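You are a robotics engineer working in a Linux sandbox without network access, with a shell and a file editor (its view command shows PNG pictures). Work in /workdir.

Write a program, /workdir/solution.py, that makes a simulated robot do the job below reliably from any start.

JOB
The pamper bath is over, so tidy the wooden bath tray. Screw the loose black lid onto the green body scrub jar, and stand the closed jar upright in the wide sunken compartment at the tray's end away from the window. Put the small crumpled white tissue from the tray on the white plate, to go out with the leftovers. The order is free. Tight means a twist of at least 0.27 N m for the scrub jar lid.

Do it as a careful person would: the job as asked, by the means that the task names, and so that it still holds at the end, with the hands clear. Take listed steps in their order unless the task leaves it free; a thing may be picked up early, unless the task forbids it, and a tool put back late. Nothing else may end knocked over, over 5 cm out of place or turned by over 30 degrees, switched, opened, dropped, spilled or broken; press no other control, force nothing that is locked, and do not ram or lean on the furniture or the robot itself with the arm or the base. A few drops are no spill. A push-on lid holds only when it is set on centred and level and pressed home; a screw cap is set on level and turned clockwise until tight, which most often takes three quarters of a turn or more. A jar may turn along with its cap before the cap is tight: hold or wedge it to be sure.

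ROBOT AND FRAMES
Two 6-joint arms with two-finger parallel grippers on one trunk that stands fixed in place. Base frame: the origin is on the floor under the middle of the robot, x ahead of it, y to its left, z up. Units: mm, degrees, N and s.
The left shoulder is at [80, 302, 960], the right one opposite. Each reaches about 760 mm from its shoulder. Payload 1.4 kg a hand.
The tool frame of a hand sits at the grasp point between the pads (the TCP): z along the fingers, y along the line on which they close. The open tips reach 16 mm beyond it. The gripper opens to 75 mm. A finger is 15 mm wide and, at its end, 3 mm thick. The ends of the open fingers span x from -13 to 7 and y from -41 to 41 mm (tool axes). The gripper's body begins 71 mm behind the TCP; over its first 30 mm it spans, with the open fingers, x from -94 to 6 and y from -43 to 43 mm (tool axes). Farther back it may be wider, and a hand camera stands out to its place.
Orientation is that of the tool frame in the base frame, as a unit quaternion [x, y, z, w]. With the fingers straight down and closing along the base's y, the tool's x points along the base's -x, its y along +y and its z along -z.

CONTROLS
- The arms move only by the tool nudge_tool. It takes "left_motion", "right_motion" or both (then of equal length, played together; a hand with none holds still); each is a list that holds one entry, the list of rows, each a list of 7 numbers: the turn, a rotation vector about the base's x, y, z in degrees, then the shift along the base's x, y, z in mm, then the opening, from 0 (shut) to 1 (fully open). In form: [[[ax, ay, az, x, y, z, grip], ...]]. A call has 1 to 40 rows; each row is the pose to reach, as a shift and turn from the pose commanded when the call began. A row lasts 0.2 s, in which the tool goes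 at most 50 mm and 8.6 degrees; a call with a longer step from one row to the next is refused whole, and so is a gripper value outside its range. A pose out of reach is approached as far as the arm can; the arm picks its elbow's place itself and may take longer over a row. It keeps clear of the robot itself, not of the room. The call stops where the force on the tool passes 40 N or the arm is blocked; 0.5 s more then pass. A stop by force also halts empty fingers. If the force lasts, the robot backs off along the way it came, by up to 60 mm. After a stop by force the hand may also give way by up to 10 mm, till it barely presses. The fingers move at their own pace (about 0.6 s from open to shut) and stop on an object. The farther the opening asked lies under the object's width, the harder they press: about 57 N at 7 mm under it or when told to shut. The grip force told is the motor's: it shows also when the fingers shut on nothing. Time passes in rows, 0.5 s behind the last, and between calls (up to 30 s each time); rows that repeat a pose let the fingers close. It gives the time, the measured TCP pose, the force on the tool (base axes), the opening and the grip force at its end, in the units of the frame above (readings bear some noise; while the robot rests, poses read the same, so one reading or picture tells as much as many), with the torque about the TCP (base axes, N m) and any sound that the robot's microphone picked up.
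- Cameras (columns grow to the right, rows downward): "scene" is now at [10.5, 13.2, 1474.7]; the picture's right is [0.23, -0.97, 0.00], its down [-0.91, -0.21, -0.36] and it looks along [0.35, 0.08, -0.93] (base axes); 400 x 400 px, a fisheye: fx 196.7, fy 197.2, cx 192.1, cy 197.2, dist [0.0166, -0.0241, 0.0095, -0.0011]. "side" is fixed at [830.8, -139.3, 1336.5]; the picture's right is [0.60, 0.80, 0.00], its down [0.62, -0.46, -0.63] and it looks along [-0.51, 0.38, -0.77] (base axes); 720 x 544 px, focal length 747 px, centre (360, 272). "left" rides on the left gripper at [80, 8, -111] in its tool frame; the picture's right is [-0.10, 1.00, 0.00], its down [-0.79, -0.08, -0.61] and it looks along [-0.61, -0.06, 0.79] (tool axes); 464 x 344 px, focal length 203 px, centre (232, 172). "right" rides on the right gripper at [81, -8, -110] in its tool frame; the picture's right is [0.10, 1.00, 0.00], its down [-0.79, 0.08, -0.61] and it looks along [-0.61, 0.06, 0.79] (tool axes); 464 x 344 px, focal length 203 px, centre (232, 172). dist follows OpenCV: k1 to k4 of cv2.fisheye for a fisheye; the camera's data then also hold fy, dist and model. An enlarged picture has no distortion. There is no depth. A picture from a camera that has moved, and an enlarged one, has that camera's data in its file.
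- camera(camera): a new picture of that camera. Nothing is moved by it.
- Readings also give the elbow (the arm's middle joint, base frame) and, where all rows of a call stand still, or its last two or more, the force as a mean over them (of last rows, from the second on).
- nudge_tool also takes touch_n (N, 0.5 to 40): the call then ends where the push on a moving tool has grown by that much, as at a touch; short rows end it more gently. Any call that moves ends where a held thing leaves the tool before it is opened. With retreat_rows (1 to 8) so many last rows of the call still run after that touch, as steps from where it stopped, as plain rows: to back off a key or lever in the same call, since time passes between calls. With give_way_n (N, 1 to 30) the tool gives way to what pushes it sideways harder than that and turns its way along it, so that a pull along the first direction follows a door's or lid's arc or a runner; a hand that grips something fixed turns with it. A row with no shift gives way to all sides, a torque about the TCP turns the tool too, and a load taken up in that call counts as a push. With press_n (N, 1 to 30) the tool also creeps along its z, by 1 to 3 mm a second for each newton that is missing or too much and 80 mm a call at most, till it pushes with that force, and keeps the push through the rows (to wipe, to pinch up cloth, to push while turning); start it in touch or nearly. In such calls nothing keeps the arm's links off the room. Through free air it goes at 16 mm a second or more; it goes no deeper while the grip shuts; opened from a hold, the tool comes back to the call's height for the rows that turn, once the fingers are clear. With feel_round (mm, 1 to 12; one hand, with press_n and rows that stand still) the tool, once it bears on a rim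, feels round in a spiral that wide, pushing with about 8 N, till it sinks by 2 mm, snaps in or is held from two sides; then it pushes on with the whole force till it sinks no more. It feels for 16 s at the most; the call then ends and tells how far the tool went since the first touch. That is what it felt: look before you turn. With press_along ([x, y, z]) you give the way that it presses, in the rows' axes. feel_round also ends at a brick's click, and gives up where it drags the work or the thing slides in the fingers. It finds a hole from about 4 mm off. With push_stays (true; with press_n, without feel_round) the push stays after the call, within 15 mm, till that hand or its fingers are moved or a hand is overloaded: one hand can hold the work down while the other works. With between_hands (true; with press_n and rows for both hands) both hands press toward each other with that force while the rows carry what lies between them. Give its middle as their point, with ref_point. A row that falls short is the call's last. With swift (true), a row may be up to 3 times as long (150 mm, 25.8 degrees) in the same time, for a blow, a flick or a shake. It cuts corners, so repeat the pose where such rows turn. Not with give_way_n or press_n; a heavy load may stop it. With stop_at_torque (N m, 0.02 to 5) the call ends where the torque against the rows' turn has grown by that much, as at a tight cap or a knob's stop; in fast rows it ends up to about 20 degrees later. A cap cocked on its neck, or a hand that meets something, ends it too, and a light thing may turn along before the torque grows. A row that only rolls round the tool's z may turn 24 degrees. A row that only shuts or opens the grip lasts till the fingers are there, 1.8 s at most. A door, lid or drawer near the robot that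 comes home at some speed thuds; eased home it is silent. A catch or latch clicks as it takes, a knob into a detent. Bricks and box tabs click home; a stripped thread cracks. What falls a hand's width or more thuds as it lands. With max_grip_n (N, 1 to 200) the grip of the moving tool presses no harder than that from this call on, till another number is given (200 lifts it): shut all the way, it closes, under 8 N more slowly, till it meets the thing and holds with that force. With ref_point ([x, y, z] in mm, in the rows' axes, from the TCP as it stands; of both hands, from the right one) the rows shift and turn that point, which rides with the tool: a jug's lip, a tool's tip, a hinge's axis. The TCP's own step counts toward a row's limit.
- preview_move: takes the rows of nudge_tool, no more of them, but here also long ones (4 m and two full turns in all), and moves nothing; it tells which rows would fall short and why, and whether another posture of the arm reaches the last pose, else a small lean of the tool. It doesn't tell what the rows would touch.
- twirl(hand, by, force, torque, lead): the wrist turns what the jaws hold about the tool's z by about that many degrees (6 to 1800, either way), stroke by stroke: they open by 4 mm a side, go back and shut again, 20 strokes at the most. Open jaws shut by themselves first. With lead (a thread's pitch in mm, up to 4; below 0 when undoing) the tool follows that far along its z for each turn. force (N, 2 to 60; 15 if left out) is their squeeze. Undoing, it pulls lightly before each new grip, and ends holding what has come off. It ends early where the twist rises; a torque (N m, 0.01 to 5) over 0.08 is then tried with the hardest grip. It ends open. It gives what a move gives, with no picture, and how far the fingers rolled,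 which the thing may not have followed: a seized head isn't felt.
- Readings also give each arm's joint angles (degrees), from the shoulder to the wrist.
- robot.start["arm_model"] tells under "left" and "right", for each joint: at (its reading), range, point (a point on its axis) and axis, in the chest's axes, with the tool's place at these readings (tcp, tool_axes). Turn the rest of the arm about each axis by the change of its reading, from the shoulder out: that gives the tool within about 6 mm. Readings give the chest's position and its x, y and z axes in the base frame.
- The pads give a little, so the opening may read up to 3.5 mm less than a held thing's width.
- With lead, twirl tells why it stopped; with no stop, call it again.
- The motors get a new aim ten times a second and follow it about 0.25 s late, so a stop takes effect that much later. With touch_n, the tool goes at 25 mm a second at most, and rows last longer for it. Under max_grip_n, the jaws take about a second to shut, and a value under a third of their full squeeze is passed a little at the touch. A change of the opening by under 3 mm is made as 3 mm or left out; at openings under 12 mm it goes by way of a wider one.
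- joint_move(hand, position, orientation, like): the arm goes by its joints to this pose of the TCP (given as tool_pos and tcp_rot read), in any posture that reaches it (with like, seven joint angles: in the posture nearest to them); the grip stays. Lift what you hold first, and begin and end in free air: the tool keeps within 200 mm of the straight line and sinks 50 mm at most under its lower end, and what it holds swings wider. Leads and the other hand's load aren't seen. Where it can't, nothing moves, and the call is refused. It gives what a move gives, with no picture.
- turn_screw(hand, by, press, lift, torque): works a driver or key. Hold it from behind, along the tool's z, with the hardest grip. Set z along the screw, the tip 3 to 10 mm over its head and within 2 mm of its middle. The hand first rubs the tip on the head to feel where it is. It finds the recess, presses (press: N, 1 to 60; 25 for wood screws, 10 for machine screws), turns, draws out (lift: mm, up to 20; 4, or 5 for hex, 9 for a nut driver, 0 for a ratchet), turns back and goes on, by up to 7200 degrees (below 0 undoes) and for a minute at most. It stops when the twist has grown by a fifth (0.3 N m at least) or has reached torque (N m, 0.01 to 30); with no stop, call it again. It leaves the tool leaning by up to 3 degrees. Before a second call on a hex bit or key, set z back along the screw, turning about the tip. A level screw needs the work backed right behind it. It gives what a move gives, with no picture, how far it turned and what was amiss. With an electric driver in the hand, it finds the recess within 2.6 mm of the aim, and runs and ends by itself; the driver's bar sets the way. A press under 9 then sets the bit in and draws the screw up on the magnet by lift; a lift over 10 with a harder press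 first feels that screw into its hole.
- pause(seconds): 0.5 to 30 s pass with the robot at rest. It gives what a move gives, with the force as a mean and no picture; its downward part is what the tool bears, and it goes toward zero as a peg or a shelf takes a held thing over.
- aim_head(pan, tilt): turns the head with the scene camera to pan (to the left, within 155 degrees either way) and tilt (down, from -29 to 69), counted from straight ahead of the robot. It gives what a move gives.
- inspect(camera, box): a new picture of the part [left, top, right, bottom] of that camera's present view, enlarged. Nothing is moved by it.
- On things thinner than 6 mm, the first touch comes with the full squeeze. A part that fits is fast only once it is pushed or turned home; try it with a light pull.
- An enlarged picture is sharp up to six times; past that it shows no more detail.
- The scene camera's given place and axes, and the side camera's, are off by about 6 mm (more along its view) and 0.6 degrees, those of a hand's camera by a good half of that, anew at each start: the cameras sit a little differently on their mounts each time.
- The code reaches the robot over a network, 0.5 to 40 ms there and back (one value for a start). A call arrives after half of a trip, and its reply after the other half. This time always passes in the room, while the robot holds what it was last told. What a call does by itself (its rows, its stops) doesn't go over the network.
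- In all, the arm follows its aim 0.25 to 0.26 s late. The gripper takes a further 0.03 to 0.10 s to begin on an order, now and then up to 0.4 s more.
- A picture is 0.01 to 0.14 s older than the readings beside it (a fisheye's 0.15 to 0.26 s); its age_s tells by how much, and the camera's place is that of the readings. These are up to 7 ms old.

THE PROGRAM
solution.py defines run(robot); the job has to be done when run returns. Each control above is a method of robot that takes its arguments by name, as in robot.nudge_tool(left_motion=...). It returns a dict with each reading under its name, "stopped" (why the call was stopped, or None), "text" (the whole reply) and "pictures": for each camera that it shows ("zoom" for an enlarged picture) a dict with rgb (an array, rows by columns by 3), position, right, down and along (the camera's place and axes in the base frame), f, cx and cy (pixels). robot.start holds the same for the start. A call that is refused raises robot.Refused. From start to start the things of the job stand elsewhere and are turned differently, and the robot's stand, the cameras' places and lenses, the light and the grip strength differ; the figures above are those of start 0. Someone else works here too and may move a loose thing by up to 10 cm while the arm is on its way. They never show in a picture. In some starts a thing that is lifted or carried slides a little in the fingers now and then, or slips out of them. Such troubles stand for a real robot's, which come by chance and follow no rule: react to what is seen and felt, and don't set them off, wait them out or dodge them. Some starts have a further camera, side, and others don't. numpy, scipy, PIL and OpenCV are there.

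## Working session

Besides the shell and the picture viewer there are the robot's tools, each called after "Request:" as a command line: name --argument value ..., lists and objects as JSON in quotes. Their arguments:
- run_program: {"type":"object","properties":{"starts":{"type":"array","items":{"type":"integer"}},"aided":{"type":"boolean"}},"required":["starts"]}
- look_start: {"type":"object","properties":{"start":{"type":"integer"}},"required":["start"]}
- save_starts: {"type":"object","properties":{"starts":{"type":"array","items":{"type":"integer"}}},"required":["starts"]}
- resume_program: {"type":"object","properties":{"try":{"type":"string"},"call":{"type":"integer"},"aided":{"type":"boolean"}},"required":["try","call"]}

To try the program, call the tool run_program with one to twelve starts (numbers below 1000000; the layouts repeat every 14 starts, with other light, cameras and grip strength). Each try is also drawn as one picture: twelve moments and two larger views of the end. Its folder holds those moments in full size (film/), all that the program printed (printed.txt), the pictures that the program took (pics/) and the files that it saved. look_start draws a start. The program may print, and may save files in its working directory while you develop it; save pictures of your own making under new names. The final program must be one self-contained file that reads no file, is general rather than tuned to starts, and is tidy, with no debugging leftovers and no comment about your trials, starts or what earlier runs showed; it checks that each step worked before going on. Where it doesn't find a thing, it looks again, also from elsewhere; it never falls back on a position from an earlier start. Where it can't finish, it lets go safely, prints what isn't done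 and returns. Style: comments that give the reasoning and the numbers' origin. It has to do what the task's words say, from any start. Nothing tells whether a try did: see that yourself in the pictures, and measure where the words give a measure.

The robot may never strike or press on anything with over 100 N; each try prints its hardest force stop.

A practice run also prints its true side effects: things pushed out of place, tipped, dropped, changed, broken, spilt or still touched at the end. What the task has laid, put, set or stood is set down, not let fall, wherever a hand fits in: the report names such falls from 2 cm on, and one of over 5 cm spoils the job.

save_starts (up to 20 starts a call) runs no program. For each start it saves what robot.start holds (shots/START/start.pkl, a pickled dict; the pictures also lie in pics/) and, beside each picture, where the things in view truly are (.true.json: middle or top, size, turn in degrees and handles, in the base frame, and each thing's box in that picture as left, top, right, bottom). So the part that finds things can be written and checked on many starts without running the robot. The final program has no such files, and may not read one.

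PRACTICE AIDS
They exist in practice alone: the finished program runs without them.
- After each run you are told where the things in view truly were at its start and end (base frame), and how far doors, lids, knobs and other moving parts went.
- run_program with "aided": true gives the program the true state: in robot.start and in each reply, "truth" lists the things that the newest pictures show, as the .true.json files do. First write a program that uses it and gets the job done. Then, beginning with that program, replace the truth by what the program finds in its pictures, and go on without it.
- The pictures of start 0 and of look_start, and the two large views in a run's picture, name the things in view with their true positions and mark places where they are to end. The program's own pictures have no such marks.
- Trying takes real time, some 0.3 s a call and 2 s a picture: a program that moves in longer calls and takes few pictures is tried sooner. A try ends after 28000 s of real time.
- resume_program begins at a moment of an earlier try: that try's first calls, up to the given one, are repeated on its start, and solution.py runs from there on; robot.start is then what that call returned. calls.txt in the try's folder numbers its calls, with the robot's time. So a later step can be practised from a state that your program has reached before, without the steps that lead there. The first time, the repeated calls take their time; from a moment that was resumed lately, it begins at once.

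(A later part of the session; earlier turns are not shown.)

```bash
cd /workdir; cat src/10_head.py src/20_arm.py src/30_view.py
```

```text
"""Tidy the bath tray: close the scrub jar, stand it in the end compartment, put the tissue on the plate."""
import functools

import cv2
import numpy as np
from scipy.optimize import least_squares
from scipy.spatial.transform import Rotation

UP = np.array([0.0, 0.0, 1.0])


class Trouble(Exception):
    """A step did not work out."""


def level(heading):
    """Horizontal unit vector at this azimuth."""
    return np.array([np.cos(np.radians(heading)), np.sin(np.radians(heading)), 0.0])


def azimuth(vector):
    return np.degrees(np.arctan2(vector[1], vector[0]))


def turn(vector):
    """Rotation by a rotation vector in degrees."""
    return Rotation.from_rotvec(vector, degrees=True)


def tilting(axis, onto):
    """The least rotation that takes one direction onto another."""
    return Rotation.align_vectors([onto], [axis])[0]


def angle(axis, other=UP):
    return np.degrees(np.arccos(np.clip(axis @ other, -1, 1)))


def attitude(heading, lean):
    """Tool orientation with its camera facing `heading` and the fingers swung `lean` from straight down that way."""
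    return turn(heading * UP) * turn([0, 180 - lean, 0])


def at_height(point, z):
    return np.array([point[0], point[1], z], float)


# ---------------------------------------------------------------- arms

JOINTS = [0, 1, 3, 4, 5, 6]                       # the model's third joint is fixed
STIFFNESS = np.radians([80, 80, 80, 10, 10, 10])  # N m per degree that a joint lies off its command
PLAY = np.array([0.18, 0.75, 0.27, 0.25, 0.3, 0.3])  # degrees by which friction makes a moving joint trail
WRIST_TO_TCP = np.array([45.0, 0.0, 200.0])       # in tool axes; an error of angle swings the TCP on this lever


class Chain:
    """Kinematics of one arm, from the robot's own model."""

    def __init__(self, model, chest):
        self.at = np.array(model["at"])[JOINTS]
        self.limits = np.array(model["range"])[JOINTS]
        self.points = np.array(model["point"])[JOINTS] + chest
        axes = np.array(model["axis"])[JOINTS]
        self.axes = axes / np.linalg.norm(axes, axis=1)[:, None]
        self.tcp = np.array(model["tcp"]) + chest
        self.tool = Rotation.from_matrix(np.array(model["tool_axes"]).T)

    def forward(self, joints):
        """Tool position, orientation and Jacobian (per radian, in metres)."""
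        rot, shift, points, axes = np.eye(3), np.zeros(3), [], []
        for point, axis, change in zip(self.points, self.axes, np.radians(joints - self.at)):
            points.append(rot @ point + shift)
            axes.append(rot @ axis)
            step = cv2.Rodrigues(axis * change)[0]
            shift = shift + rot @ (point - step @ point)
            rot = rot @ step
        tcp = rot @ self.tcp + shift
        jacobian = np.hstack([np.cross(axes, tcp - np.array(points)) / 1000, axes]).T
        return tcp, Rotation.from_matrix(rot) * self.tool, jacobian

    def inverse(self, position, orientation, near):
        """The joints closest to `near` that reach the pose, or None."""
        joints = np.array(near, float)
        for _ in range(50):
            tcp, rot, jacobian = self.forward(joints)
            error = np.r_[(position - tcp) / 1000, (orientation * rot.inv()).as_rotvec()]
            if np.linalg.norm(error) < 1e-5:
                return joints
            step = np.linalg.solve(jacobian.T @ jacobian + 1e-6 * np.eye(6), jacobian.T @ error)
            joints += np.clip(np.degrees(step), -12, 12)
        return None

    def margin(self, joints):
        """Degrees left to the nearest joint limit."""
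        if joints is None:
            return -np.inf
        return min((joints - self.limits[:, 0]).min(), (self.limits[:, 1] - joints).min())

    def comfort(self, joints):
        """The same for planning: a nearly straight elbow steers badly, so that counts as a limit too."""
        return -np.inf if joints is None else min(self.margin(joints), joints[2] - 38)


def eased(steps):
    """Fractions of a way, at most 1 / steps apart, that start and end softly: the arm overshoots a sudden stop."""
    count = int(np.ceil(steps)) + 3
    speed = np.minimum(1, np.minimum(np.arange(count) + 0.5, count - np.arange(count) - 0.5) / 3)
    return np.cumsum(speed) / speed.sum()


class Arm:
    """One arm, steered in true coordinates.

    Its readings are off by some millimetres and degrees, which the hand's camera measures (`skew`, `offset`).
    Its joints trail their command by friction and load, so the command is led by just that much.
    """

    def __init__(self, robot, side):
        self.robot, self.side, self.reply = robot, side, robot.start
        self.chain = Chain(robot.start["arm_model"][side], np.array(robot.start["chest position"]))
        self.skew, self.offset = Rotation.identity(), np.zeros(3)
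        self.lens = self.to_tool(robot.start["pictures"][side]["position"])
        self.calibrated = False
        self.opening = 1.0
        self.grip = None              # width of what the fingers hold
        self.command = self.joints()
        self.bias = np.zeros(6)       # steady lag of the joints
        self.load = 0.0               # weight that the hand carries
        self.push = np.zeros(3)       # force that the tool is made to exert

    def read(self, name):
        return np.array(self.reply[f"{self.side}_{name}"])

    @property
    def position(self):
        return self.read("tool_pos") + self.misreading(self.orientation)

    @property
    def orientation(self):
        return self.skew * Rotation.from_quat(self.read("tcp_rot"))

    @property
    def heading(self):
        return azimuth(self.orientation.apply([0, 1, 0])) - 90

    def misreading(self, orientation):
        return self.offset + orientation.apply(WRIST_TO_TCP) - (self.skew.inv() * orientation).apply(WRIST_TO_TCP)

    def correct(self, rotation, shift):
        """Take note that the tool is truly turned and shifted by this much more than was thought."""
        position = self.position + shift
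        self.skew = turn(rotation) * self.skew
        self.offset = self.offset + position - self.position

    def to_world(self, point):
        return self.position + self.orientation.apply(point)

    def to_tool(self, point):
        return self.orientation.inv().apply(point - self.position)

    def joints(self):
        # The pose is read more finely than the joint angles are.
        angles = self.read("joint angles")[JOINTS]
        exact = self.chain.inverse(self.read("tool_pos"), Rotation.from_quat(self.read("tcp_rot")), angles)
        return angles if exact is None else exact

    def solve(self, position, orientation, near=None):
        near = self.joints() if near is None else near
        return self.chain.inverse(position - self.misreading(orientation), self.skew.inv() * orientation, near)

    def bend(self, joints, force):
        """Degrees by which the joints give way when the tool exerts this force."""
        return self.chain.forward(joints)[2][:3].T @ force / STIFFNESS

    def send(self, commands, **options):
        """Play joint commands as rows; a stop leaves the command where the force reading says it is."""
        for first in range(0, len(commands), 40):
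            origin, frame, _ = self.chain.forward(self.command)
            rows = []
            for joints in commands[first:first + 40]:
                position, orientation, _ = self.chain.forward(joints)
                rotation = (orientation * frame.inv()).as_rotvec(degrees=True)
                rows.append([float(x) for x in (*rotation, *(position - origin), self.opening)])
            self.reply = self.robot.nudge_tool(**{f"{self.side}_motion": [rows]}, **options)
            self.command = joints
            lost = self.grip and self.read("grip_width") < 0.5 * self.grip
            if lost:
                self.grip, self.load = None, 0.0
            if self.reply["stopped"]:
                now = self.joints()
                wrench = np.r_[self.read("ft_force"), self.read("ft_torque")]
                self.command = now - self.chain.forward(now)[2].T @ wrench / STIFFNESS
                self.bias, self.push = np.zeros(6), np.zeros(3)
                raise Trouble(f"the {self.side} arm was stopped: {self.reply['stopped']}")
            if lost:
                raise Trouble(f"the {self.side} hand has lost what it held")

    def follow(self, poses, push=0.0, touching=False):
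        """Pass through the poses, one a row, while the downward push fades over to `push` newtons."""
        joints = self.joints()
        lag = self.command - joints - self.bias - self.bend(joints, self.push)
        play = np.clip(lag, -PLAY, PLAY)
        excess, commands, travel = lag - play, [], np.zeros(6)
        for i, (position, orientation) in enumerate(poses):
            ahead = self.solve(position, orientation, joints)
            if self.chain.margin(ahead) < 0.5 or np.abs(ahead - joints).max() > 25:
                raise Trouble(f"the {self.side} arm does not reach {position.round()}")
            step, joints = ahead - joints, ahead
            # The lead swings over quickly when a joint reverses; `travel` is its way since then.
            play = np.clip(play + 8 * step, -PLAY, PLAY)
            travel = np.where(step * travel < 0, 0, travel) + step
            share = min(1.0, (i + 1) / min(len(poses), 5))
            force = self.push + ((self.load - push) * UP - self.push) * share
            commands.append(joints + self.bias + play + excess * (1 - share) + self.bend(joints, force))
        self.push = (self.load - push) * UP
        self.send(commands + commands[-1:])
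        if not push and not touching:
            # Only joints that were really sliding tell their steady lag; the others may just be stuck.
            miss = joints - self.joints()
            self.bias = np.clip(self.bias + miss * np.where(np.abs(travel) > 0.3, 0.6, 0.3), -2.5, 2.5)

    def go(self, position, orientation=None, speed=30.0, **options):
        """Go straight to a pose, at up to `speed` mm a row."""
        start, frame = self.position, self.orientation
        way = np.asarray(position) - start
        swing = np.zeros(3) if orientation is None else (orientation * frame.inv()).as_rotvec(degrees=True)
        steps = max(np.linalg.norm(way) / speed, np.linalg.norm(swing) / 6.5)
        self.follow([(start + way * s, turn(swing * s) * frame) for s in eased(steps)], **options)

    def sweep(self, pivot, axis, degrees, pace=6.0, **options):
        """Turn the tool about the axis through `pivot`, by `pace` degrees a row."""
        arm, frame = self.position - pivot, self.orientation
        swings = [turn(degrees * share * axis) for share in eased(abs(degrees) / pace)]
        self.follow([(pivot + swing.apply(arm), swing * frame) for swing in swings], **options)

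    def sweep_room(self, pivot, axis, way):
        """How far the joints let the tool turn about that axis; `way` is 1 for anticlockwise, -1 for clockwise."""
        joints, arm, frame = self.joints(), self.position - pivot, self.orientation
        for degrees in range(0, 360, 3):
            swing = turn(way * (degrees + 3) * axis)
            joints = self.solve(pivot + swing.apply(arm), swing * frame, joints)
            if self.chain.comfort(joints) < 2.5:
                break
        return degrees

    def twist(self, pivot, axis):
        """Torque on the tool about the axis through `pivot`."""
        return (self.read("ft_torque") + np.cross(self.position - pivot, self.read("ft_force")) / 1000) @ axis

    def settle(self, position, orientation=None, within=1.5, speed=8.0, tries=4):
        """Go to a pose in free air and correct until the reading agrees; returns what error is left."""
        orientation = self.orientation if orientation is None else orientation
        for _ in range(tries):
            self.go(position, orientation, speed)
            if np.linalg.norm(self.position - position) < within:
                break
        return np.linalg.norm(self.position - position)

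    def grasp(self, least, most, thing, force=200):
        """Shut the fingers, which must stop at a width that fits the thing."""
        self.opening = 0.0
        self.send([self.command] * 2, max_grip_n=force)
        if not least < self.read("grip_width") < most:
            raise Trouble(f"the {self.side} hand missed the {thing}")
        self.grip = self.read("grip_width")

    def open(self, width=75.0):
        self.opening, self.grip = min(width / 75, 1.0), None
        self.send([self.command] * 2)

    def release(self, width=75.0):
        """Open the hand without its jumping up as the weight leaves it."""
        self.load = 0.0
        self.go(self.position, touching=True)
        self.open(width)

    def set_down(self):
        """Lower what the hand holds in short steps until something bears it; the soft arm then pushes with some 4 N."""
        for _ in range(15):
            height = self.position[2]
            self.go(self.position - 8 * UP, speed=4, touching=True)
            if height - self.position[2] < 3:
                break

    def back_off(self, distance):
        self.go(self.to_world([0, 0, -distance]), speed=6)


# ---------------------------------------------------------------- pictures

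def ring(radius, z=0.0, count=48):
    """Points of a level circle round the origin, anticlockwise from above."""
    angles = np.linspace(0, 2 * np.pi, count, endpoint=False)
    return np.c_[radius * np.cos(angles), radius * np.sin(angles), np.full(count, z)]


def drum(radius, bottom, top):
    return np.vstack([ring(radius, bottom, 24), ring(radius, top, 24)])


def lattice(spans, step):
    """Offsets `step` apart that fill +-spans."""
    ticks = [np.arange(-(span // step), span // step + 1) * step for span in spans]
    return np.stack(np.meshgrid(*ticks), -1).reshape(-1, len(spans))


def hand_shape(width):
    """Corners of the gripper's convex parts in tool axes: the two fingers and the body."""
    finger = np.array([[7, 0, 16], [-10, 0, 11], [7, 3, 16], [7, 0, -70], [7, 26, -66], [-90, 0, -70], [-90, 26, -66]])
    fingers = [(finger + [0, width / 2, 0]) * [1, sign, 1] for sign in (-1, 1)]
    body = np.array([[x, y, z] for x in (-94, 12) for y in (-60, 60) for z in (-64, -105)])
    return fingers + [body]


class View:
    """A picture together with the true place of its camera."""

    def __init__(self, picture, arm=None):
        self.rgb = picture["rgb"].astype(np.float32)
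        self.f = picture["f"]
        self.middle = np.array([picture["cx"], picture["cy"]]) - 0.5   # the stated centre counts from the pixel's corner
        self.axes = np.array([picture[name] for name in ("right", "down", "along")], float)
        self.eye = np.array(picture["position"], float)
        # Wood has next to no blue in it, so everything else stands out best in that channel.
        self.blue = cv2.GaussianBlur(np.sqrt(self.rgb[..., 2] + 3), (0, 0), 0.8)
        self.smooth = cv2.GaussianBlur(self.rgb, (0, 0), 1.2)
        self.clear = np.ones(self.blue.shape, np.float32)
        if arm:
            self.axes, self.eye = arm.skew.apply(self.axes), arm.to_world(arm.lens)

    def project(self, points):
        local = (points - self.eye) @ self.axes.T
        return self.middle + self.f * local[..., :2] / np.maximum(local[..., 2:], 5.0)

    def ground(self, pixel, z):
        """The point at height z that shows at this pixel."""
        ray = np.r_[(pixel - self.middle) / self.f, 1] @ self.axes
        return self.eye + ray * (z - self.eye[2]) / ray[2]

    def facing(self, place):
        """Axes of the plane through the place that lies square to the line of sight; a ball looks round in it."""
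        sight = (place - self.eye) / np.linalg.norm(place - self.eye)
        aside = np.cross(sight, self.axes[1])
        aside /= np.linalg.norm(aside)
        return np.array([aside, np.cross(sight, aside), sight])

    def gap(self, place, step):
        """How far to either side of an edge to compare, in mm: the search's step, or the blur if that is more."""
        return max(step, 1.5 * np.linalg.norm(place - self.eye) / self.f)

    def shadow(self, corners):
        """The pixels that this convex body covers, with a small margin."""
        hull = cv2.convexHull(np.clip(self.project(corners), -5000, 5000).astype(np.int32))
        return cv2.polylines(cv2.fillConvexPoly(np.zeros_like(self.clear), hull, 1), [hull], True, 1, 5)

    def hide(self, corners):
        self.clear *= 1 - self.shadow(corners)

    def sample(self, image, pixels):
        """Image values at the pixels; nan where they are hidden or outside."""
        grid = pixels.reshape(-1, pixels.shape[-2], 2).astype(np.float32)
        values = cv2.remap(image, grid, None, cv2.INTER_LINEAR, borderMode=cv2.BORDER_REPLICATE)
        values[cv2.remap(self.clear, grid, None, cv2.INTER_NEAREST) == 0] = np.nan
        return values.reshape(pixels.shape[:-1] + image.shape[2:])

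    def contrast(self, image, places, bright, dark, enough):
        """For each place, how well (-1 to 1) the `bright` points around it outshine their `dark` partners."""
        gain = self.sample(image, self.project(places[:, None] + bright))
        gain -= self.sample(image, self.project(places[:, None] + dark))
        seen = np.isfinite(gain).sum(1)
        return np.nansum(np.tanh(gain / enough), 1) / np.maximum(seen, 0.6 * len(bright))

    def seek(self, score, guess, spans, step, finest):
        """The place within +-spans of the guess that scores best, by ever finer grids, and its score."""
        free = np.array(spans) > 0
        while True:
            places = guess + lattice(spans, step)
            scores = score(places, step)
            guess = places[scores.argmax()]
            if step <= finest:
                return guess, scores.max()
            spans, step = 1.5 * step * free, step / 2

    def edges(self, image, points, ahead, reach, either):
        """Look sideways from each point of an outline for the steepest rise to its left, as seen going `ahead`.

        With `either`, a fall counts as well.
        """
        pixels = self.project(points)
        along = self.project(points + ahead) - pixels
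        along /= np.linalg.norm(along, axis=1)[:, None] + 1e-9
        left = along[:, ::-1] * [1, -1]
        ticks = np.arange(-reach - 1.5, reach + 1.6, 0.5)
        across = pixels[:, None] + ticks[:, None] * left[:, None]
        profile = np.mean([self.sample(image, across + k * along[:, None]) for k in (-1.5, 0, 1.5)], 0)
        rise = np.nan_to_num(profile[:, 4:] - profile[:, :-4])
        signs = np.sign(rise) if either else np.ones_like(rise)
        rise = rise * signs
        best = rise[:, 1:-1].argmax(1) + 1
        before, peak, after = (rise[np.arange(len(best)), best + k] for k in (-1, 0, 1))
        nudge = np.clip(0.5 * (after - before) / (2 * peak - before - after + 1e-6), -1, 1)
        # Light bleeds a third of a pixel into the dark side of an edge.
        found = pixels + (ticks[best + 2] + 0.5 * nudge + 0.3 * signs[np.arange(len(best)), best])[:, None] * left
        return found, left, np.where(np.isfinite(profile[:, len(ticks) // 2]), peak, np.nan)

    def fit(self, image, outline, guess, spread, reach, faint=0.5, rivals=2, either=False):
        """Parameters that lay `outline(parameters)` on the picture's edges, and the share of it that then matches.

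        The parameters are expected within `spread` of zero. A point matches if it lies on the steepest edge
        within `rivals` pixels of it.
        """
        def misses(parameters):
            return ((self.project(outline(parameters)[0]) - found) * left).sum(1)[strength > faint]

        def costs(parameters):
            # Wrong edges weigh little; neighbouring points err together, so each counts for a fraction.
            miss = misses(parameters) / max(reach / 5, 0.5)
            return np.r_[0.6 * np.sign(miss) * np.sqrt(np.log1p(miss ** 2)), parameters / spread]

        while reach >= 2:
            found, left, strength = self.edges(image, *outline(guess), reach, either)
            guess = least_squares(costs, guess, x_scale=spread, method="lm", max_nfev=25 * len(guess)).x
            reach /= 2
        found, left, strength = self.edges(image, *outline(guess), rivals, either)
        return guess, (np.abs(misses(guess)) < 1).sum() / max(np.isfinite(strength).sum(), 20)
```

```bash
cd /workdir; cat src/40_things.py src/50_bench.py
```

```text
# ---------------------------------------------------------------- things

# Sizes and heights of the things, as measured on them.
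DECK, FLOOR = 588.0, 570.0                 # the tray's top and the compartment's floor
RAIL, END_BAR, END_FOOT = 592.5, 595.2, 574.0   # the frame: top of its sides, top and foot of its end
TRAY_HALF = 117.4
SLOT = 88.0                                # middle of the wide compartment, from the tray's near end
PLATE_RADIUS, PLATE_RIM, PLATE_WELL = 97.4, 604.8, 593.0
JAR_RADIUS, JAR_HEIGHT = 37.4, 82.0
LABEL = (18.0, 55.5)                       # the green label's edges, above the jar's bottom
THREAD_RADIUS, THREAD_DEPTHS = 34.3, (4.0, 8.6)   # the two white rings of the neck, below the rim
LID_RADIUS, LID_HEIGHT = 37.4, 14.0
TISSUE_HEIGHT = 32.0
WRAPPER_RADIUS, WRAPPER_HEIGHT = 27.0, 22.0
GLASS_FOOT, GLASS_BOWL = 35.0, (47.0, 680.0, 806.0)   # radius; radius, bottom and top

# Outline of a finger as its camera sees it, in tool axes with y counted from the pad.
FINGER = np.array([[-25.4, 0, -14], [-9.3, 0, 10.5], [5.3, 0, 16], [6.4, 3, 16], [7, 7.8, -13.3], [7, 14.7, -30]])


def circle(radius, z=0.0, count=48):
    """Points of a ring and the way on from each."""
    points = ring(radius, z, count)
    return points, np.cross(UP, points) / radius


def stroke(start, end, spacing):
    """Points along a line and the way on from each."""
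    length = np.linalg.norm(end - start)
    count = max(int(length / spacing), 3)
    return start + np.outer(np.arange(count) + 0.5, end - start) / count, np.tile((end - start) / length, (count, 1))


def joined(pieces):
    return tuple(np.vstack(part) for part in zip(*pieces))


class Tray:
    """Places on the tray: `across` to the right of its middle line, `along` from its near end toward the window."""

    def __init__(self, end, heading):
        self.end, self.heading = at_height(end, 0), heading
        self.axes = np.array([level(heading - 90), level(heading), UP])

    def point(self, across, along, z):
        return self.end + np.array([across, along, z]) @ self.axes

    def local(self, point):
        return (point - self.end) @ self.axes.T

    def outline(self, eye, overhang=0.0):
        """The frame's outer edges, clockwise, but for sides whose wall shows to an eye more than `overhang` outside."""
        across, along, _ = self.local(eye)
        lines = []
        if along > -overhang:
            end = END_BAR if along > 0 else END_FOOT
            lines.append(((TRAY_HALF - 8, 0, end), (8 - TRAY_HALF, 0, end)))
        for first, last in ((12, 296), (388, 560)):   # both rails are interrupted beside the plate
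            if across > -TRAY_HALF - overhang:
                lines.append(((-TRAY_HALF, first, RAIL), (-TRAY_HALF, last, RAIL)))
            if across < TRAY_HALF + overhang:
                lines.append(((TRAY_HALF, last, RAIL), (TRAY_HALF, first, RAIL)))
        return joined(stroke(self.point(*a), self.point(*b), 8.0) for a, b in lines)


def find_lens(arm, view):
    """Where the camera really sits on the hand, from where the fingertips show; returns how well they matched."""
    points, ahead = joined(stroke(a, b, 2.5) for a, b in zip(FINGER, FINGER[1:]))
    points = points + [0, arm.read("grip_width") / 2, 0]
    points, ahead = (np.vstack([half, half * [1, -1, 1]]) for half in (points, ahead))
    points = arm.to_world(points)
    aside = np.cross(arm.orientation.apply(ahead), points - view.eye)
    aside /= np.linalg.norm(aside, axis=1)[:, None]
    image = cv2.GaussianBlur(np.sqrt(view.rgb + 3), (0, 0), 0.8)

    def score(shifts, step):
        # The ground may be lighter or darker than the fingers, so any change of colour counts.
        moved, gap = points - arm.orientation.apply(shifts)[:, None], max(0.7 * step, 0.35) * aside
        change = view.sample(image, view.project(moved + gap)) - view.sample(image, view.project(moved - gap))
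        return np.tanh(np.linalg.norm(np.nan_to_num(change), axis=-1) / 1.5).mean(1)

    shift, match = view.seek(score, np.zeros(3), (12, 12, 14), 2.0, 0.125)
    return arm.lens + shift, match


def find_tray(view):
    """The tray as the head sees it: a dark strip of known width whose one end points to the robot."""
    image = cv2.GaussianBlur(view.blue, (0, 0), 1.5)
    plan = np.array([(side, along) for side in (-1, 1) for along in range(25, 500, 40)]
                    + [(across, 0) for across in np.linspace(-0.8, 0.8, 12)], float)
    inside = np.c_[plan[:, 0] * (TRAY_HALF - 8), np.maximum(plan[:, 1], 8), np.zeros(len(plan))]
    outside = inside + np.where(plan[:, 1:] > 0, plan[:, :1] * [28, 0, 0], [0, -34, 0])
    middle, best = view.ground(np.array(view.blue.shape[::-1]) / 2, RAIL), (-1, None)
    for heading in range(-30, 121, 3):
        axes = Tray(middle, heading).axes
        ends = middle + lattice((130, 200, 0), 10.0) @ axes - 330 * axes[1]
        scores = view.contrast(image, ends, outside @ axes, inside @ axes, 3.0)
        best = max(best, (scores.max(), Tray(ends[scores.argmax()], heading)), key=lambda pair: pair[0])
    rough = best[1]

    def moved(change):
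        return Tray(rough.point(change[0], change[1], 0), rough.heading + change[2])

    points, ahead = rough.outline(view.eye, np.inf)

    def outline(change):
        swing = turn(change[2] * UP)
        return moved(change).end + swing.apply(points - rough.end), swing.apply(ahead)

    return moved(view.fit(view.blue, outline, np.zeros(3), np.array([20, 20, 3.0]), 8)[0]), best[0]


def find_plate(view, guess, span):
    def score(places, step):
        gap = view.gap(guess, step)
        return view.contrast(view.blue, places, ring(PLATE_RADIUS - gap), ring(PLATE_RADIUS + gap), 4.0)

    return view.seek(score, at_height(guess, PLATE_RIM), (span, span, 0), 4.0, 0.25)


def find_lid(view, guess, span):
    """Middle of the loose lid's top. It is grey, and so both lighter in blue and less red than the wood."""
    tint = np.log((view.smooth[..., 2] + 6) / (view.smooth[..., 0] + 6))
    grey = np.where(view.smooth.mean(2) < 110, tint, -0.5)

    def score(places, step):
        gap = view.gap(guess, step)
        inner, outer = ring(LID_RADIUS - gap), ring(LID_RADIUS + gap)
        edge = view.contrast(view.blue, places, inner, outer, 1.5)
        return edge if step < 2 else (edge + view.contrast(grey, places, 0.7 * inner, 1.2 * outer, 0.25)) / 2

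    return view.seek(score, at_height(guess, DECK + LID_HEIGHT), (span, span, 0), 4.0, 0.25)


def fit_round(view, image, outline, place, axis, starts=(np.zeros(3),), **options):
    """Place and axis of a round thing, and how well they match; `outline(place, axis)` draws it."""
    def moved(change):
        return place + change[:3], turn(change[3:]).apply(axis)

    fits = [view.fit(image, lambda change: outline(*moved(change)), np.r_[start, 0, 0, 0], np.repeat([7, 6.0], 3), 16,
                     **options) for start in starts]
    change, match = max(fits, key=lambda pair: pair[1])
    return moved(change), match


def disc(radius, top, axis, count):
    front = np.cross([0, 1, 0], axis)
    frame = np.array([front, np.cross(axis, front), axis * np.linalg.norm(front)]) / np.linalg.norm(front)
    points, ahead = circle(radius, count=count)
    return top + points @ frame, ahead @ frame


def fit_lying_lid(view, guess, span):
    """Top and axis of the lid from close by, where its size also tells its height."""
    return fit_round(view, view.blue, lambda top, axis: disc(LID_RADIUS, top, axis, 64), find_lid(view, guess, span)[0], UP)


def fit_raised_lid(view, guess, axis):
    """The same in the hand or on the jar, where the ground may be lighter or darker and its lower edge shows too."""
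    near = (disc(1, 0, axis, 48)[0] @ (view.eye - guess)) > 1.3 * LID_RADIUS

    def outline(top, tilted):
        points, ahead = disc(LID_RADIUS - 0.5, top, tilted, 48)   # its ribs make it look a little smaller
        return joined([(points, ahead), (points[near] - LID_HEIGHT * tilted, ahead[near])])

    aside = view.facing(guess)[0]
    starts = lattice((5, 5), 5.0) @ np.array([np.cross(aside, axis), axis])
    return fit_round(view, view.blue, outline, guess, axis, starts, faint=0.3, rivals=4, either=True)


def greenness(view):
    """Bright where the jar's label shows. Cheese and candle light lack blue as well, but are redder than green."""
    red, green, blue = np.moveaxis(view.smooth + 8, -1, 0)
    return np.clip(np.log(green / blue) - 4 * np.maximum(np.log(red / green) - 0.05, 0), 0, 0.8)


def label_outline(eye, bottom, axis, inward=0.0):
    """The border of the label's part that faces the eye, anticlockwise, and the way on from each point."""
    front = eye - bottom - axis * ((eye - bottom) @ axis)
    limit = np.arccos(min(JAR_RADIUS / np.linalg.norm(front), 0.9))
    front /= np.linalg.norm(front)
    angles = np.linspace(-limit, limit, 20)[:, None]
    spokes = np.cos(angles) * front + np.sin(angles) * np.cross(axis, front)
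    arc, onward = JAR_RADIUS * spokes[2:-2], np.cross(axis, spokes[2:-2])
    heights, upward = np.linspace(LABEL[0] + 4, LABEL[1] - 4, 12)[:, None] * axis, np.tile(axis, (12, 1))
    return joined([(arc + axis * (LABEL[0] + 2 * inward), onward), (arc + axis * (LABEL[1] - 2 * inward), -onward),
                   ((JAR_RADIUS - inward) * spokes[-1] + heights, upward),
                   ((JAR_RADIUS - inward) * spokes[0] + heights, -upward)])


def find_label(view, guess, spans, axis=UP):
    """Middle of the jar's bottom, by its green label."""
    image = greenness(view)

    def score(places, step):
        middle, gap = places.mean(0), view.gap(guess, step)
        inner, outer = (label_outline(view.eye, middle, axis, inward)[0] for inward in (gap, -gap))
        return view.contrast(image, places, inner, outer, 0.4)

    return view.seek(score, guess, spans, 4.0, 0.25)


def fit_label(view, guess, axis, spans):
    """The jar from close by: the middle of its bottom, its axis, and how well they match."""
    def outline(middle, tilted):
        bottom = middle - np.mean(LABEL) * tilted
        points, ahead = label_outline(view.eye, bottom, tilted)
        return bottom + points, ahead

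    rough = find_label(view, guess, spans, axis)[0] + np.mean(LABEL) * axis
    (middle, axis), match = fit_round(view, greenness(view), outline, rough, axis, faint=0.1)
    return (middle - np.mean(LABEL) * axis, axis), match


def find_jar(view, guess):
    """The same for a jar that may have been moved, or may lean on one of the tray's bars."""
    best = fit_label(view, guess, UP, (60, 60, 16))
    if best[1] < 0.7 or angle(best[0][1]) > 8:
        for heading in range(0, 360, 45):
            axis = turn(25 * level(heading)).apply(UP)
            best = max(best, fit_label(view, guess + np.mean(LABEL) * (UP - axis), axis, (48, 48, 16)),
                       key=lambda pair: pair[1])
    return best


def find_mouth(view, guess, axis, spans):
    """Middle of the open jar's mouth, by the two white thread rings that frame the darker scrub."""
    rings = tilting(UP, axis).apply(np.vstack([ring(THREAD_RADIUS, -depth) for depth in THREAD_DEPTHS]))
    scrub = tilting(UP, axis).apply(np.vstack([ring(THREAD_RADIUS - 9, -8)] * 2))

    def score(places, step):
        blur = 0.4 * step * view.f / np.linalg.norm(guess - view.eye)
        return view.contrast(cv2.GaussianBlur(view.blue, (0, 0), blur), places, rings, scrub, 6.0)

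    return view.seek(score, guess, spans, 2.0, 0.25)


def find_tissue(view, guess, span):
    """The tissue's middle: a white lump with darker ground all round, unlike plate, soap and towel."""
    guess = at_height(guess, DECK + TISSUE_HEIGHT / 2)
    plane = view.facing(guess)
    core, around = (np.vstack([ring(a, 0, 8), ring(b, 0, 16)]) @ plane for a, b in ((3, 8), (34, 27)))
    white = cv2.GaussianBlur(np.sqrt(view.rgb.min(2) + 3), (0, 0), 1.5 * view.f / np.linalg.norm(guess - view.eye))
    place, match = view.seek(lambda places, _: view.contrast(white, places, core, around, 6.0),
                             guess, (span, span, 0), 4.0, 2.0)
    # The lump is ragged, so the centroid of its light part tells its middle better than its outline does.
    patch = lattice((26, 26, 0), 2.0)
    patch = place + patch[np.linalg.norm(patch, axis=1) <= 26] @ plane
    shades = np.nan_to_num(view.sample(white, view.project(patch)))
    dark, light = np.percentile(shades, (20, 95))
    weights = np.clip(5 * (shades - dark) / (light - dark + 1e-6) - 1.5, 1e-6, 1)
    return view.ground(view.project(weights @ patch / weights.sum()), guess[2]), match


def find_wrapper(view, guess, span):
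    """The crumpled wrapper, which is the only blue thing on the tray."""
    blueness = np.clip(np.log((view.smooth[..., 2] + 6) / (view.smooth[..., 1] + 6)), 0, 0.4)
    inner = np.vstack([ring(WRAPPER_RADIUS - 7, 0, 24), ring(10, 0, 24)])
    outer = np.vstack([ring(WRAPPER_RADIUS + 7, 0, 24)] * 2)
    return view.seek(lambda places, _: view.contrast(blueness, places, inner, outer, 0.3),
                     at_height(guess, DECK + WRAPPER_HEIGHT / 2), (span, span, 0), 4.0, 1.0)


def find_glass(view, guess, span):
    """The wine glass, by the light edge of its foot."""
    edge = np.vstack([ring(GLASS_FOOT)] * 2)
    beside = np.vstack([ring(GLASS_FOOT - 5), ring(GLASS_FOOT + 5)])

    def score(places, step):
        return view.contrast(view.blue, places, edge, beside, 1.5)

    return view.seek(score, at_height(guess, DECK + 2), (span, span, 0), 2.0, 1.0)


def find_free_spot(view, plate):
    """The place near the plate's middle with the most bare china round it."""
    around = np.vstack([ring(radius, 0, 16) for radius in (8, 18, 28, 38)])
    offsets = lattice((40, 40, 0), 4.0)
    offsets = offsets[np.linalg.norm(offsets, axis=1) <= 40]
    places = at_height(plate, PLATE_WELL) + offsets
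    shades = np.nan_to_num(view.sample(view.blue, view.project(places[:, None] + around)))
    bare = shades > 0.8 * np.percentile(shades, 85)
    return places[(bare.mean(1) - 0.002 * np.linalg.norm(offsets, axis=1)).argmax()]


def tissue_on_plate(view, plate):
    """How plainly the tissue shows on the plate, from 1 up: as a creased patch with none of the food's warm colours."""
    offsets = lattice((64, 64, 0), 4.0)
    places = at_height(plate, PLATE_WELL + TISSUE_HEIGHT / 2) + offsets[np.linalg.norm(offsets, axis=1) <= 64]
    pixels = view.project(places[:, None] + lattice((12, 12, 0), 3.0))
    millimetre = view.f / np.linalg.norm(plate - view.eye)
    red, _, blue = np.moveaxis(np.log(cv2.GaussianBlur(view.rgb, (0, 0), millimetre) + 8), -1, 0)
    tints = view.sample(blue - red, pixels)
    white = np.percentile(tints, 10, axis=1) > np.nanpercentile(tints, 70) - 0.12
    creases = np.median(view.sample(np.abs(blue - cv2.GaussianBlur(blue, (0, 0), 3 * millimetre)), pixels), axis=1)
    # Grain and shadows ripple the china's brightness by up to 2 %, creases that of paper by 6 % and more.
    return np.where(white, creases - np.nanpercentile(creases, 20), 0).max() / 0.038


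# ---------------------------------------------------------------- looking and planning

PARKS = {"left": np.array([260.0, 520, 880]), "right": np.array([330.0, -300, 850])}   # out of the head's sight line
CLOSE_UP = (116, 20, 348, 192)    # the part of a hand's picture round and before the fingertips
GRIP_VIEW = (116, 50, 348, 222)   # the same for the lid between the fingers
JAR_VIEW = (94, 0, 370, 205)      # the same, wider, for a jar whose place is not sure
SIDE_VIEW = (120, 62, 344, 228)   # the same for the jar as the right hand comes up to it
CRUISE = 770.0                    # TCP height at which a carried jar clears everything but the glass


@functools.cache
def hand_cloud(width):
    """Points that fill the hand, its camera and the wrist, in tool axes."""
    camera = np.array([[x, y, z] for x in (74, 110) for y in (-26, 26) for z in (-138, -102)])
    wrist = drum(36, -250, -100)[::3] + [-45, 0, 0]
    shares = np.linspace(0, 1, 7)[:, None, None, None]
    parts = [part + shares * (part[:, None] - part) for part in hand_shape(width) + [camera, wrist]]
    return np.unique(np.vstack([part.reshape(-1, 3) for part in parts]).round(), axis=0)


def distance(points, posts):
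    """Least distance of the points from upright cylinders (middle, radius, bottom, top); negative inside."""
    least = np.inf
    for middle, radius, bottom, top in posts:
        out = np.linalg.norm(points[:, :2] - middle[:2], axis=1) - radius
        over = np.maximum(points[:, 2] - top, bottom - points[:, 2])
        gaps = np.where(np.maximum(out, over) < 0, np.maximum(out, over), np.hypot(out.clip(0), over.clip(0)))
        least = min(least, gaps.min())
    return least


class Bench:
    """The robot at the tray, and where it has seen the things."""

    def __init__(self, robot):
        self.robot = robot
        self.left, self.right = Arm(robot, "left"), Arm(robot, "right")
        self.tray = self.plate = self.glass = None
        self.plate_rough = True                     # so far only the head has seen the plate
        self.jar = self.lid = self.tissue = None    # the jar's bottom, the lid's top, the tissue's middle

    def park(self, arm):
        if arm.position[2] < CRUISE - 10:
            arm.go(at_height(arm.position, CRUISE))
        arm.opening = 1.0
        if np.linalg.norm(arm.position - PARKS[arm.side]) > 30:
            arm.go(PARKS[arm.side], attitude(20, 0))

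    def travel(self, arm, position, orientation, height=CRUISE, speed=25.0):
        """Up, across and down to a pose."""
        height = max(height, position[2])
        if arm.position[2] < height - 15:
            arm.go(at_height(arm.position, height), speed=speed)
        arm.go(at_height(position, height), orientation, speed)
        if position[2] < height:
            arm.go(position, orientation, speed / 2)

    def head_view(self, pan, tilt):
        self.robot.aim_head(pan=pan, tilt=tilt)
        return View(self.robot.inspect(camera="scene", box=[120, 120, 270, 270])["pictures"]["zoom"])

    def survey(self):
        """Look over the whole tray with the head, the arms out of the way."""
        for arm in (self.right, self.left):
            if not arm.calibrated:
                self.calibrate(arm)
            self.park(arm)
        for pan, tilt in ((22, 59), (0, 59), (42, 59), (20, 45), (-25, 59)):
            view = self.head_view(pan, tilt)
            tray, tray_match = find_tray(view)
            plate, plate_match = find_plate(view, tray.point(0, 350, 0), 200)
            if tray_match > 0.5 and plate_match > 0.6:
                break
        else:
            raise Trouble("the tray with its plate is not in sight")
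        self.tray, self.plate, self.plate_rough = tray, plate, True
        self.glass = find_glass(view, tray.point(0, 500, 0), 120)[0]
        self.jar = sure(find_label(view, tray.point(0, 200, DECK), (170, 170, 0)), 0.3)
        if self.jar is not None and tray.local(self.jar)[1] < SLOT + JAR_RADIUS:
            self.jar = find_label(view, at_height(self.jar, FLOOR), (20, 20, 0))[0]
        self.lid = self.spot_lid(view)
        self.tissue = self.spot_tissue(view)

    def only_wood(self, view):
        """Blank out all but the tray's free top; the things on and round it have grey and white patches of their own."""
        view.clear *= view.shadow(np.array([self.tray.point(across, along, z) for across in (-TRAY_HALF, TRAY_HALF)
                                            for along in (0, 610) for z in (DECK, DECK + TISSUE_HEIGHT)]))
        view.hide(self.plate + ring(PLATE_RADIUS - 8))
        view.hide(at_height(self.glass, 0) + drum(*GLASS_BOWL))
        if self.jar is not None:
            view.hide(self.jar + drum(JAR_RADIUS, 0, JAR_HEIGHT))
        return view

    def spot_lid(self, view):
        return sure(find_lid(self.only_wood(view), self.tray.point(0, 200, 0), 170), 0.5)

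    def spot_tissue(self, view):
        return sure(find_tissue(self.only_wood(view), self.tray.point(0, 420, 0), 200), 0.55)

    def sightings(self, first, spot, stretches):
        """Places where a thing seems to be: the first one, then those that the hand sees from above the tray."""
        if first is not None:
            yield first
        for across, along in stretches:
            place = spot(self.overlook(across, along))
            if place is not None:
                yield place

    def look(self, arm, box=None):
        """A picture of the hand's camera, with the hand itself blanked out."""
        if box:
            picture = self.robot.inspect(camera=arm.side, box=[int(edge) for edge in box])["pictures"]["zoom"]
        else:
            picture = self.robot.camera(camera=arm.side)["pictures"][arm.side]
        return self.seen(arm, picture)

    def close_up(self, arm, view, place):
        """An enlarged picture of what lies round this place in the hand's view."""
        half = np.array([76, 57])
        middle = np.clip(view.project(place), half, view.blue.shape[::-1] - half)
        return self.look(arm, (*(middle - half), *(middle + half)))

    def seen(self, arm, picture):
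        view = View(picture, arm)
        for part in hand_shape(arm.read("grip_width")):
            view.hide(arm.to_world(part))
        return view

    def calibrate(self, arm):
        """Find the camera's true place on the hand; the ground behind the fingertips must differ from them."""
        for _ in range(3):
            picture = self.robot.inspect(camera=arm.side, box=[150, 100, 314, 222])["pictures"]["zoom"]
            lens, match = find_lens(arm, View(picture, arm))
            if match > 0.7:
                arm.lens, arm.calibrated = lens, True
                return
            arm.go(arm.position + [30, 0, 0], turn(20 * UP) * arm.orientation)
        raise Trouble(f"the {arm.side} camera does not make out its fingertips")

    def register(self, arm, hidden=()):
        """Correct the arm's readings by laying the outlines of tray and plate on its picture, which is returned."""
        picture = self.robot.camera(camera=arm.side)["pictures"][arm.side]
        view, tcp = self.seen(arm, picture), arm.position
        for corners in hidden:
            view.hide(corners)
        rails, (rim, round_rim) = self.tray.outline(view.eye), circle(PLATE_RADIUS, count=64)

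        def outline(change):
            # Moving the things the opposite way is the same as moving the camera.
            points, ahead = joined([rails, (self.plate + rim + [*change[6:], 0], round_rim)])
            back = turn(-change[:3])
            return tcp + back.apply(points - tcp - change[3:6]), back.apply(ahead)

        def fit(tilt, spread):
            # The glossy frame's inner edge lies some 10 pixels from its outer one, which in plain brightness is steeper.
            return view.fit(view.blue ** 2, outline, np.r_[tilt, np.zeros(6)], np.repeat(spread, [3, 3, 2]), 16,
                            faint=5, rivals=14)

        change, match = (None, 0) if self.plate_rough else fit((0, 0), (1.2, 4, 1.0))
        if match < 0.75:
            fits = [fit(tilt, (3, 10, 5.0 if self.plate_rough else 1.5)) for tilt in lattice((4, 4), 4)]
            change, match = max(fits, key=lambda pair: pair[1])
        if match < 0.55:
            raise Trouble(f"the {arm.side} camera does not make out the tray")
        arm.correct(change[:3], change[3:6])
        if self.plate_rough:
            self.plate, self.plate_rough = self.plate + [*change[6:], 0], False
        return self.seen(arm, picture)

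    def overlook(self, across, along):
        """Bring the left hand over the tray, where its camera sees both rails and the plate."""
        self.travel(self.left, self.tray.point(across, along, CRUISE), attitude(self.tray.heading - 90, 12))
        return self.register(self.left)

    def posts(self):
        """Plate and glass as upright cylinders."""
        return [(self.plate, PLATE_RADIUS, DECK, PLATE_RIM + 5), (self.glass, GLASS_FOOT, DECK, DECK + 5),
                (self.glass, 8, DECK, 700), (self.glass, *GLASS_BOWL)]

    def clearance(self, points, posts):
        """Least distance of the points from the tray's rails and the posts."""
        across, _, z = self.tray.local(points).T
        rails = np.hypot((np.abs(np.abs(across) - TRAY_HALF + 7) - 7).clip(0), (z - END_BAR).clip(0))
        return min(rails.min(), distance(points, posts))

    def reach(self, arm, position, orientation):
        """Degrees left to the joint limits in this pose."""
        return arm.chain.comfort(arm.solve(position, orientation, arm.chain.at))


def sure(finding, enough):
    place, match = finding
    return place if match >= enough else None
```

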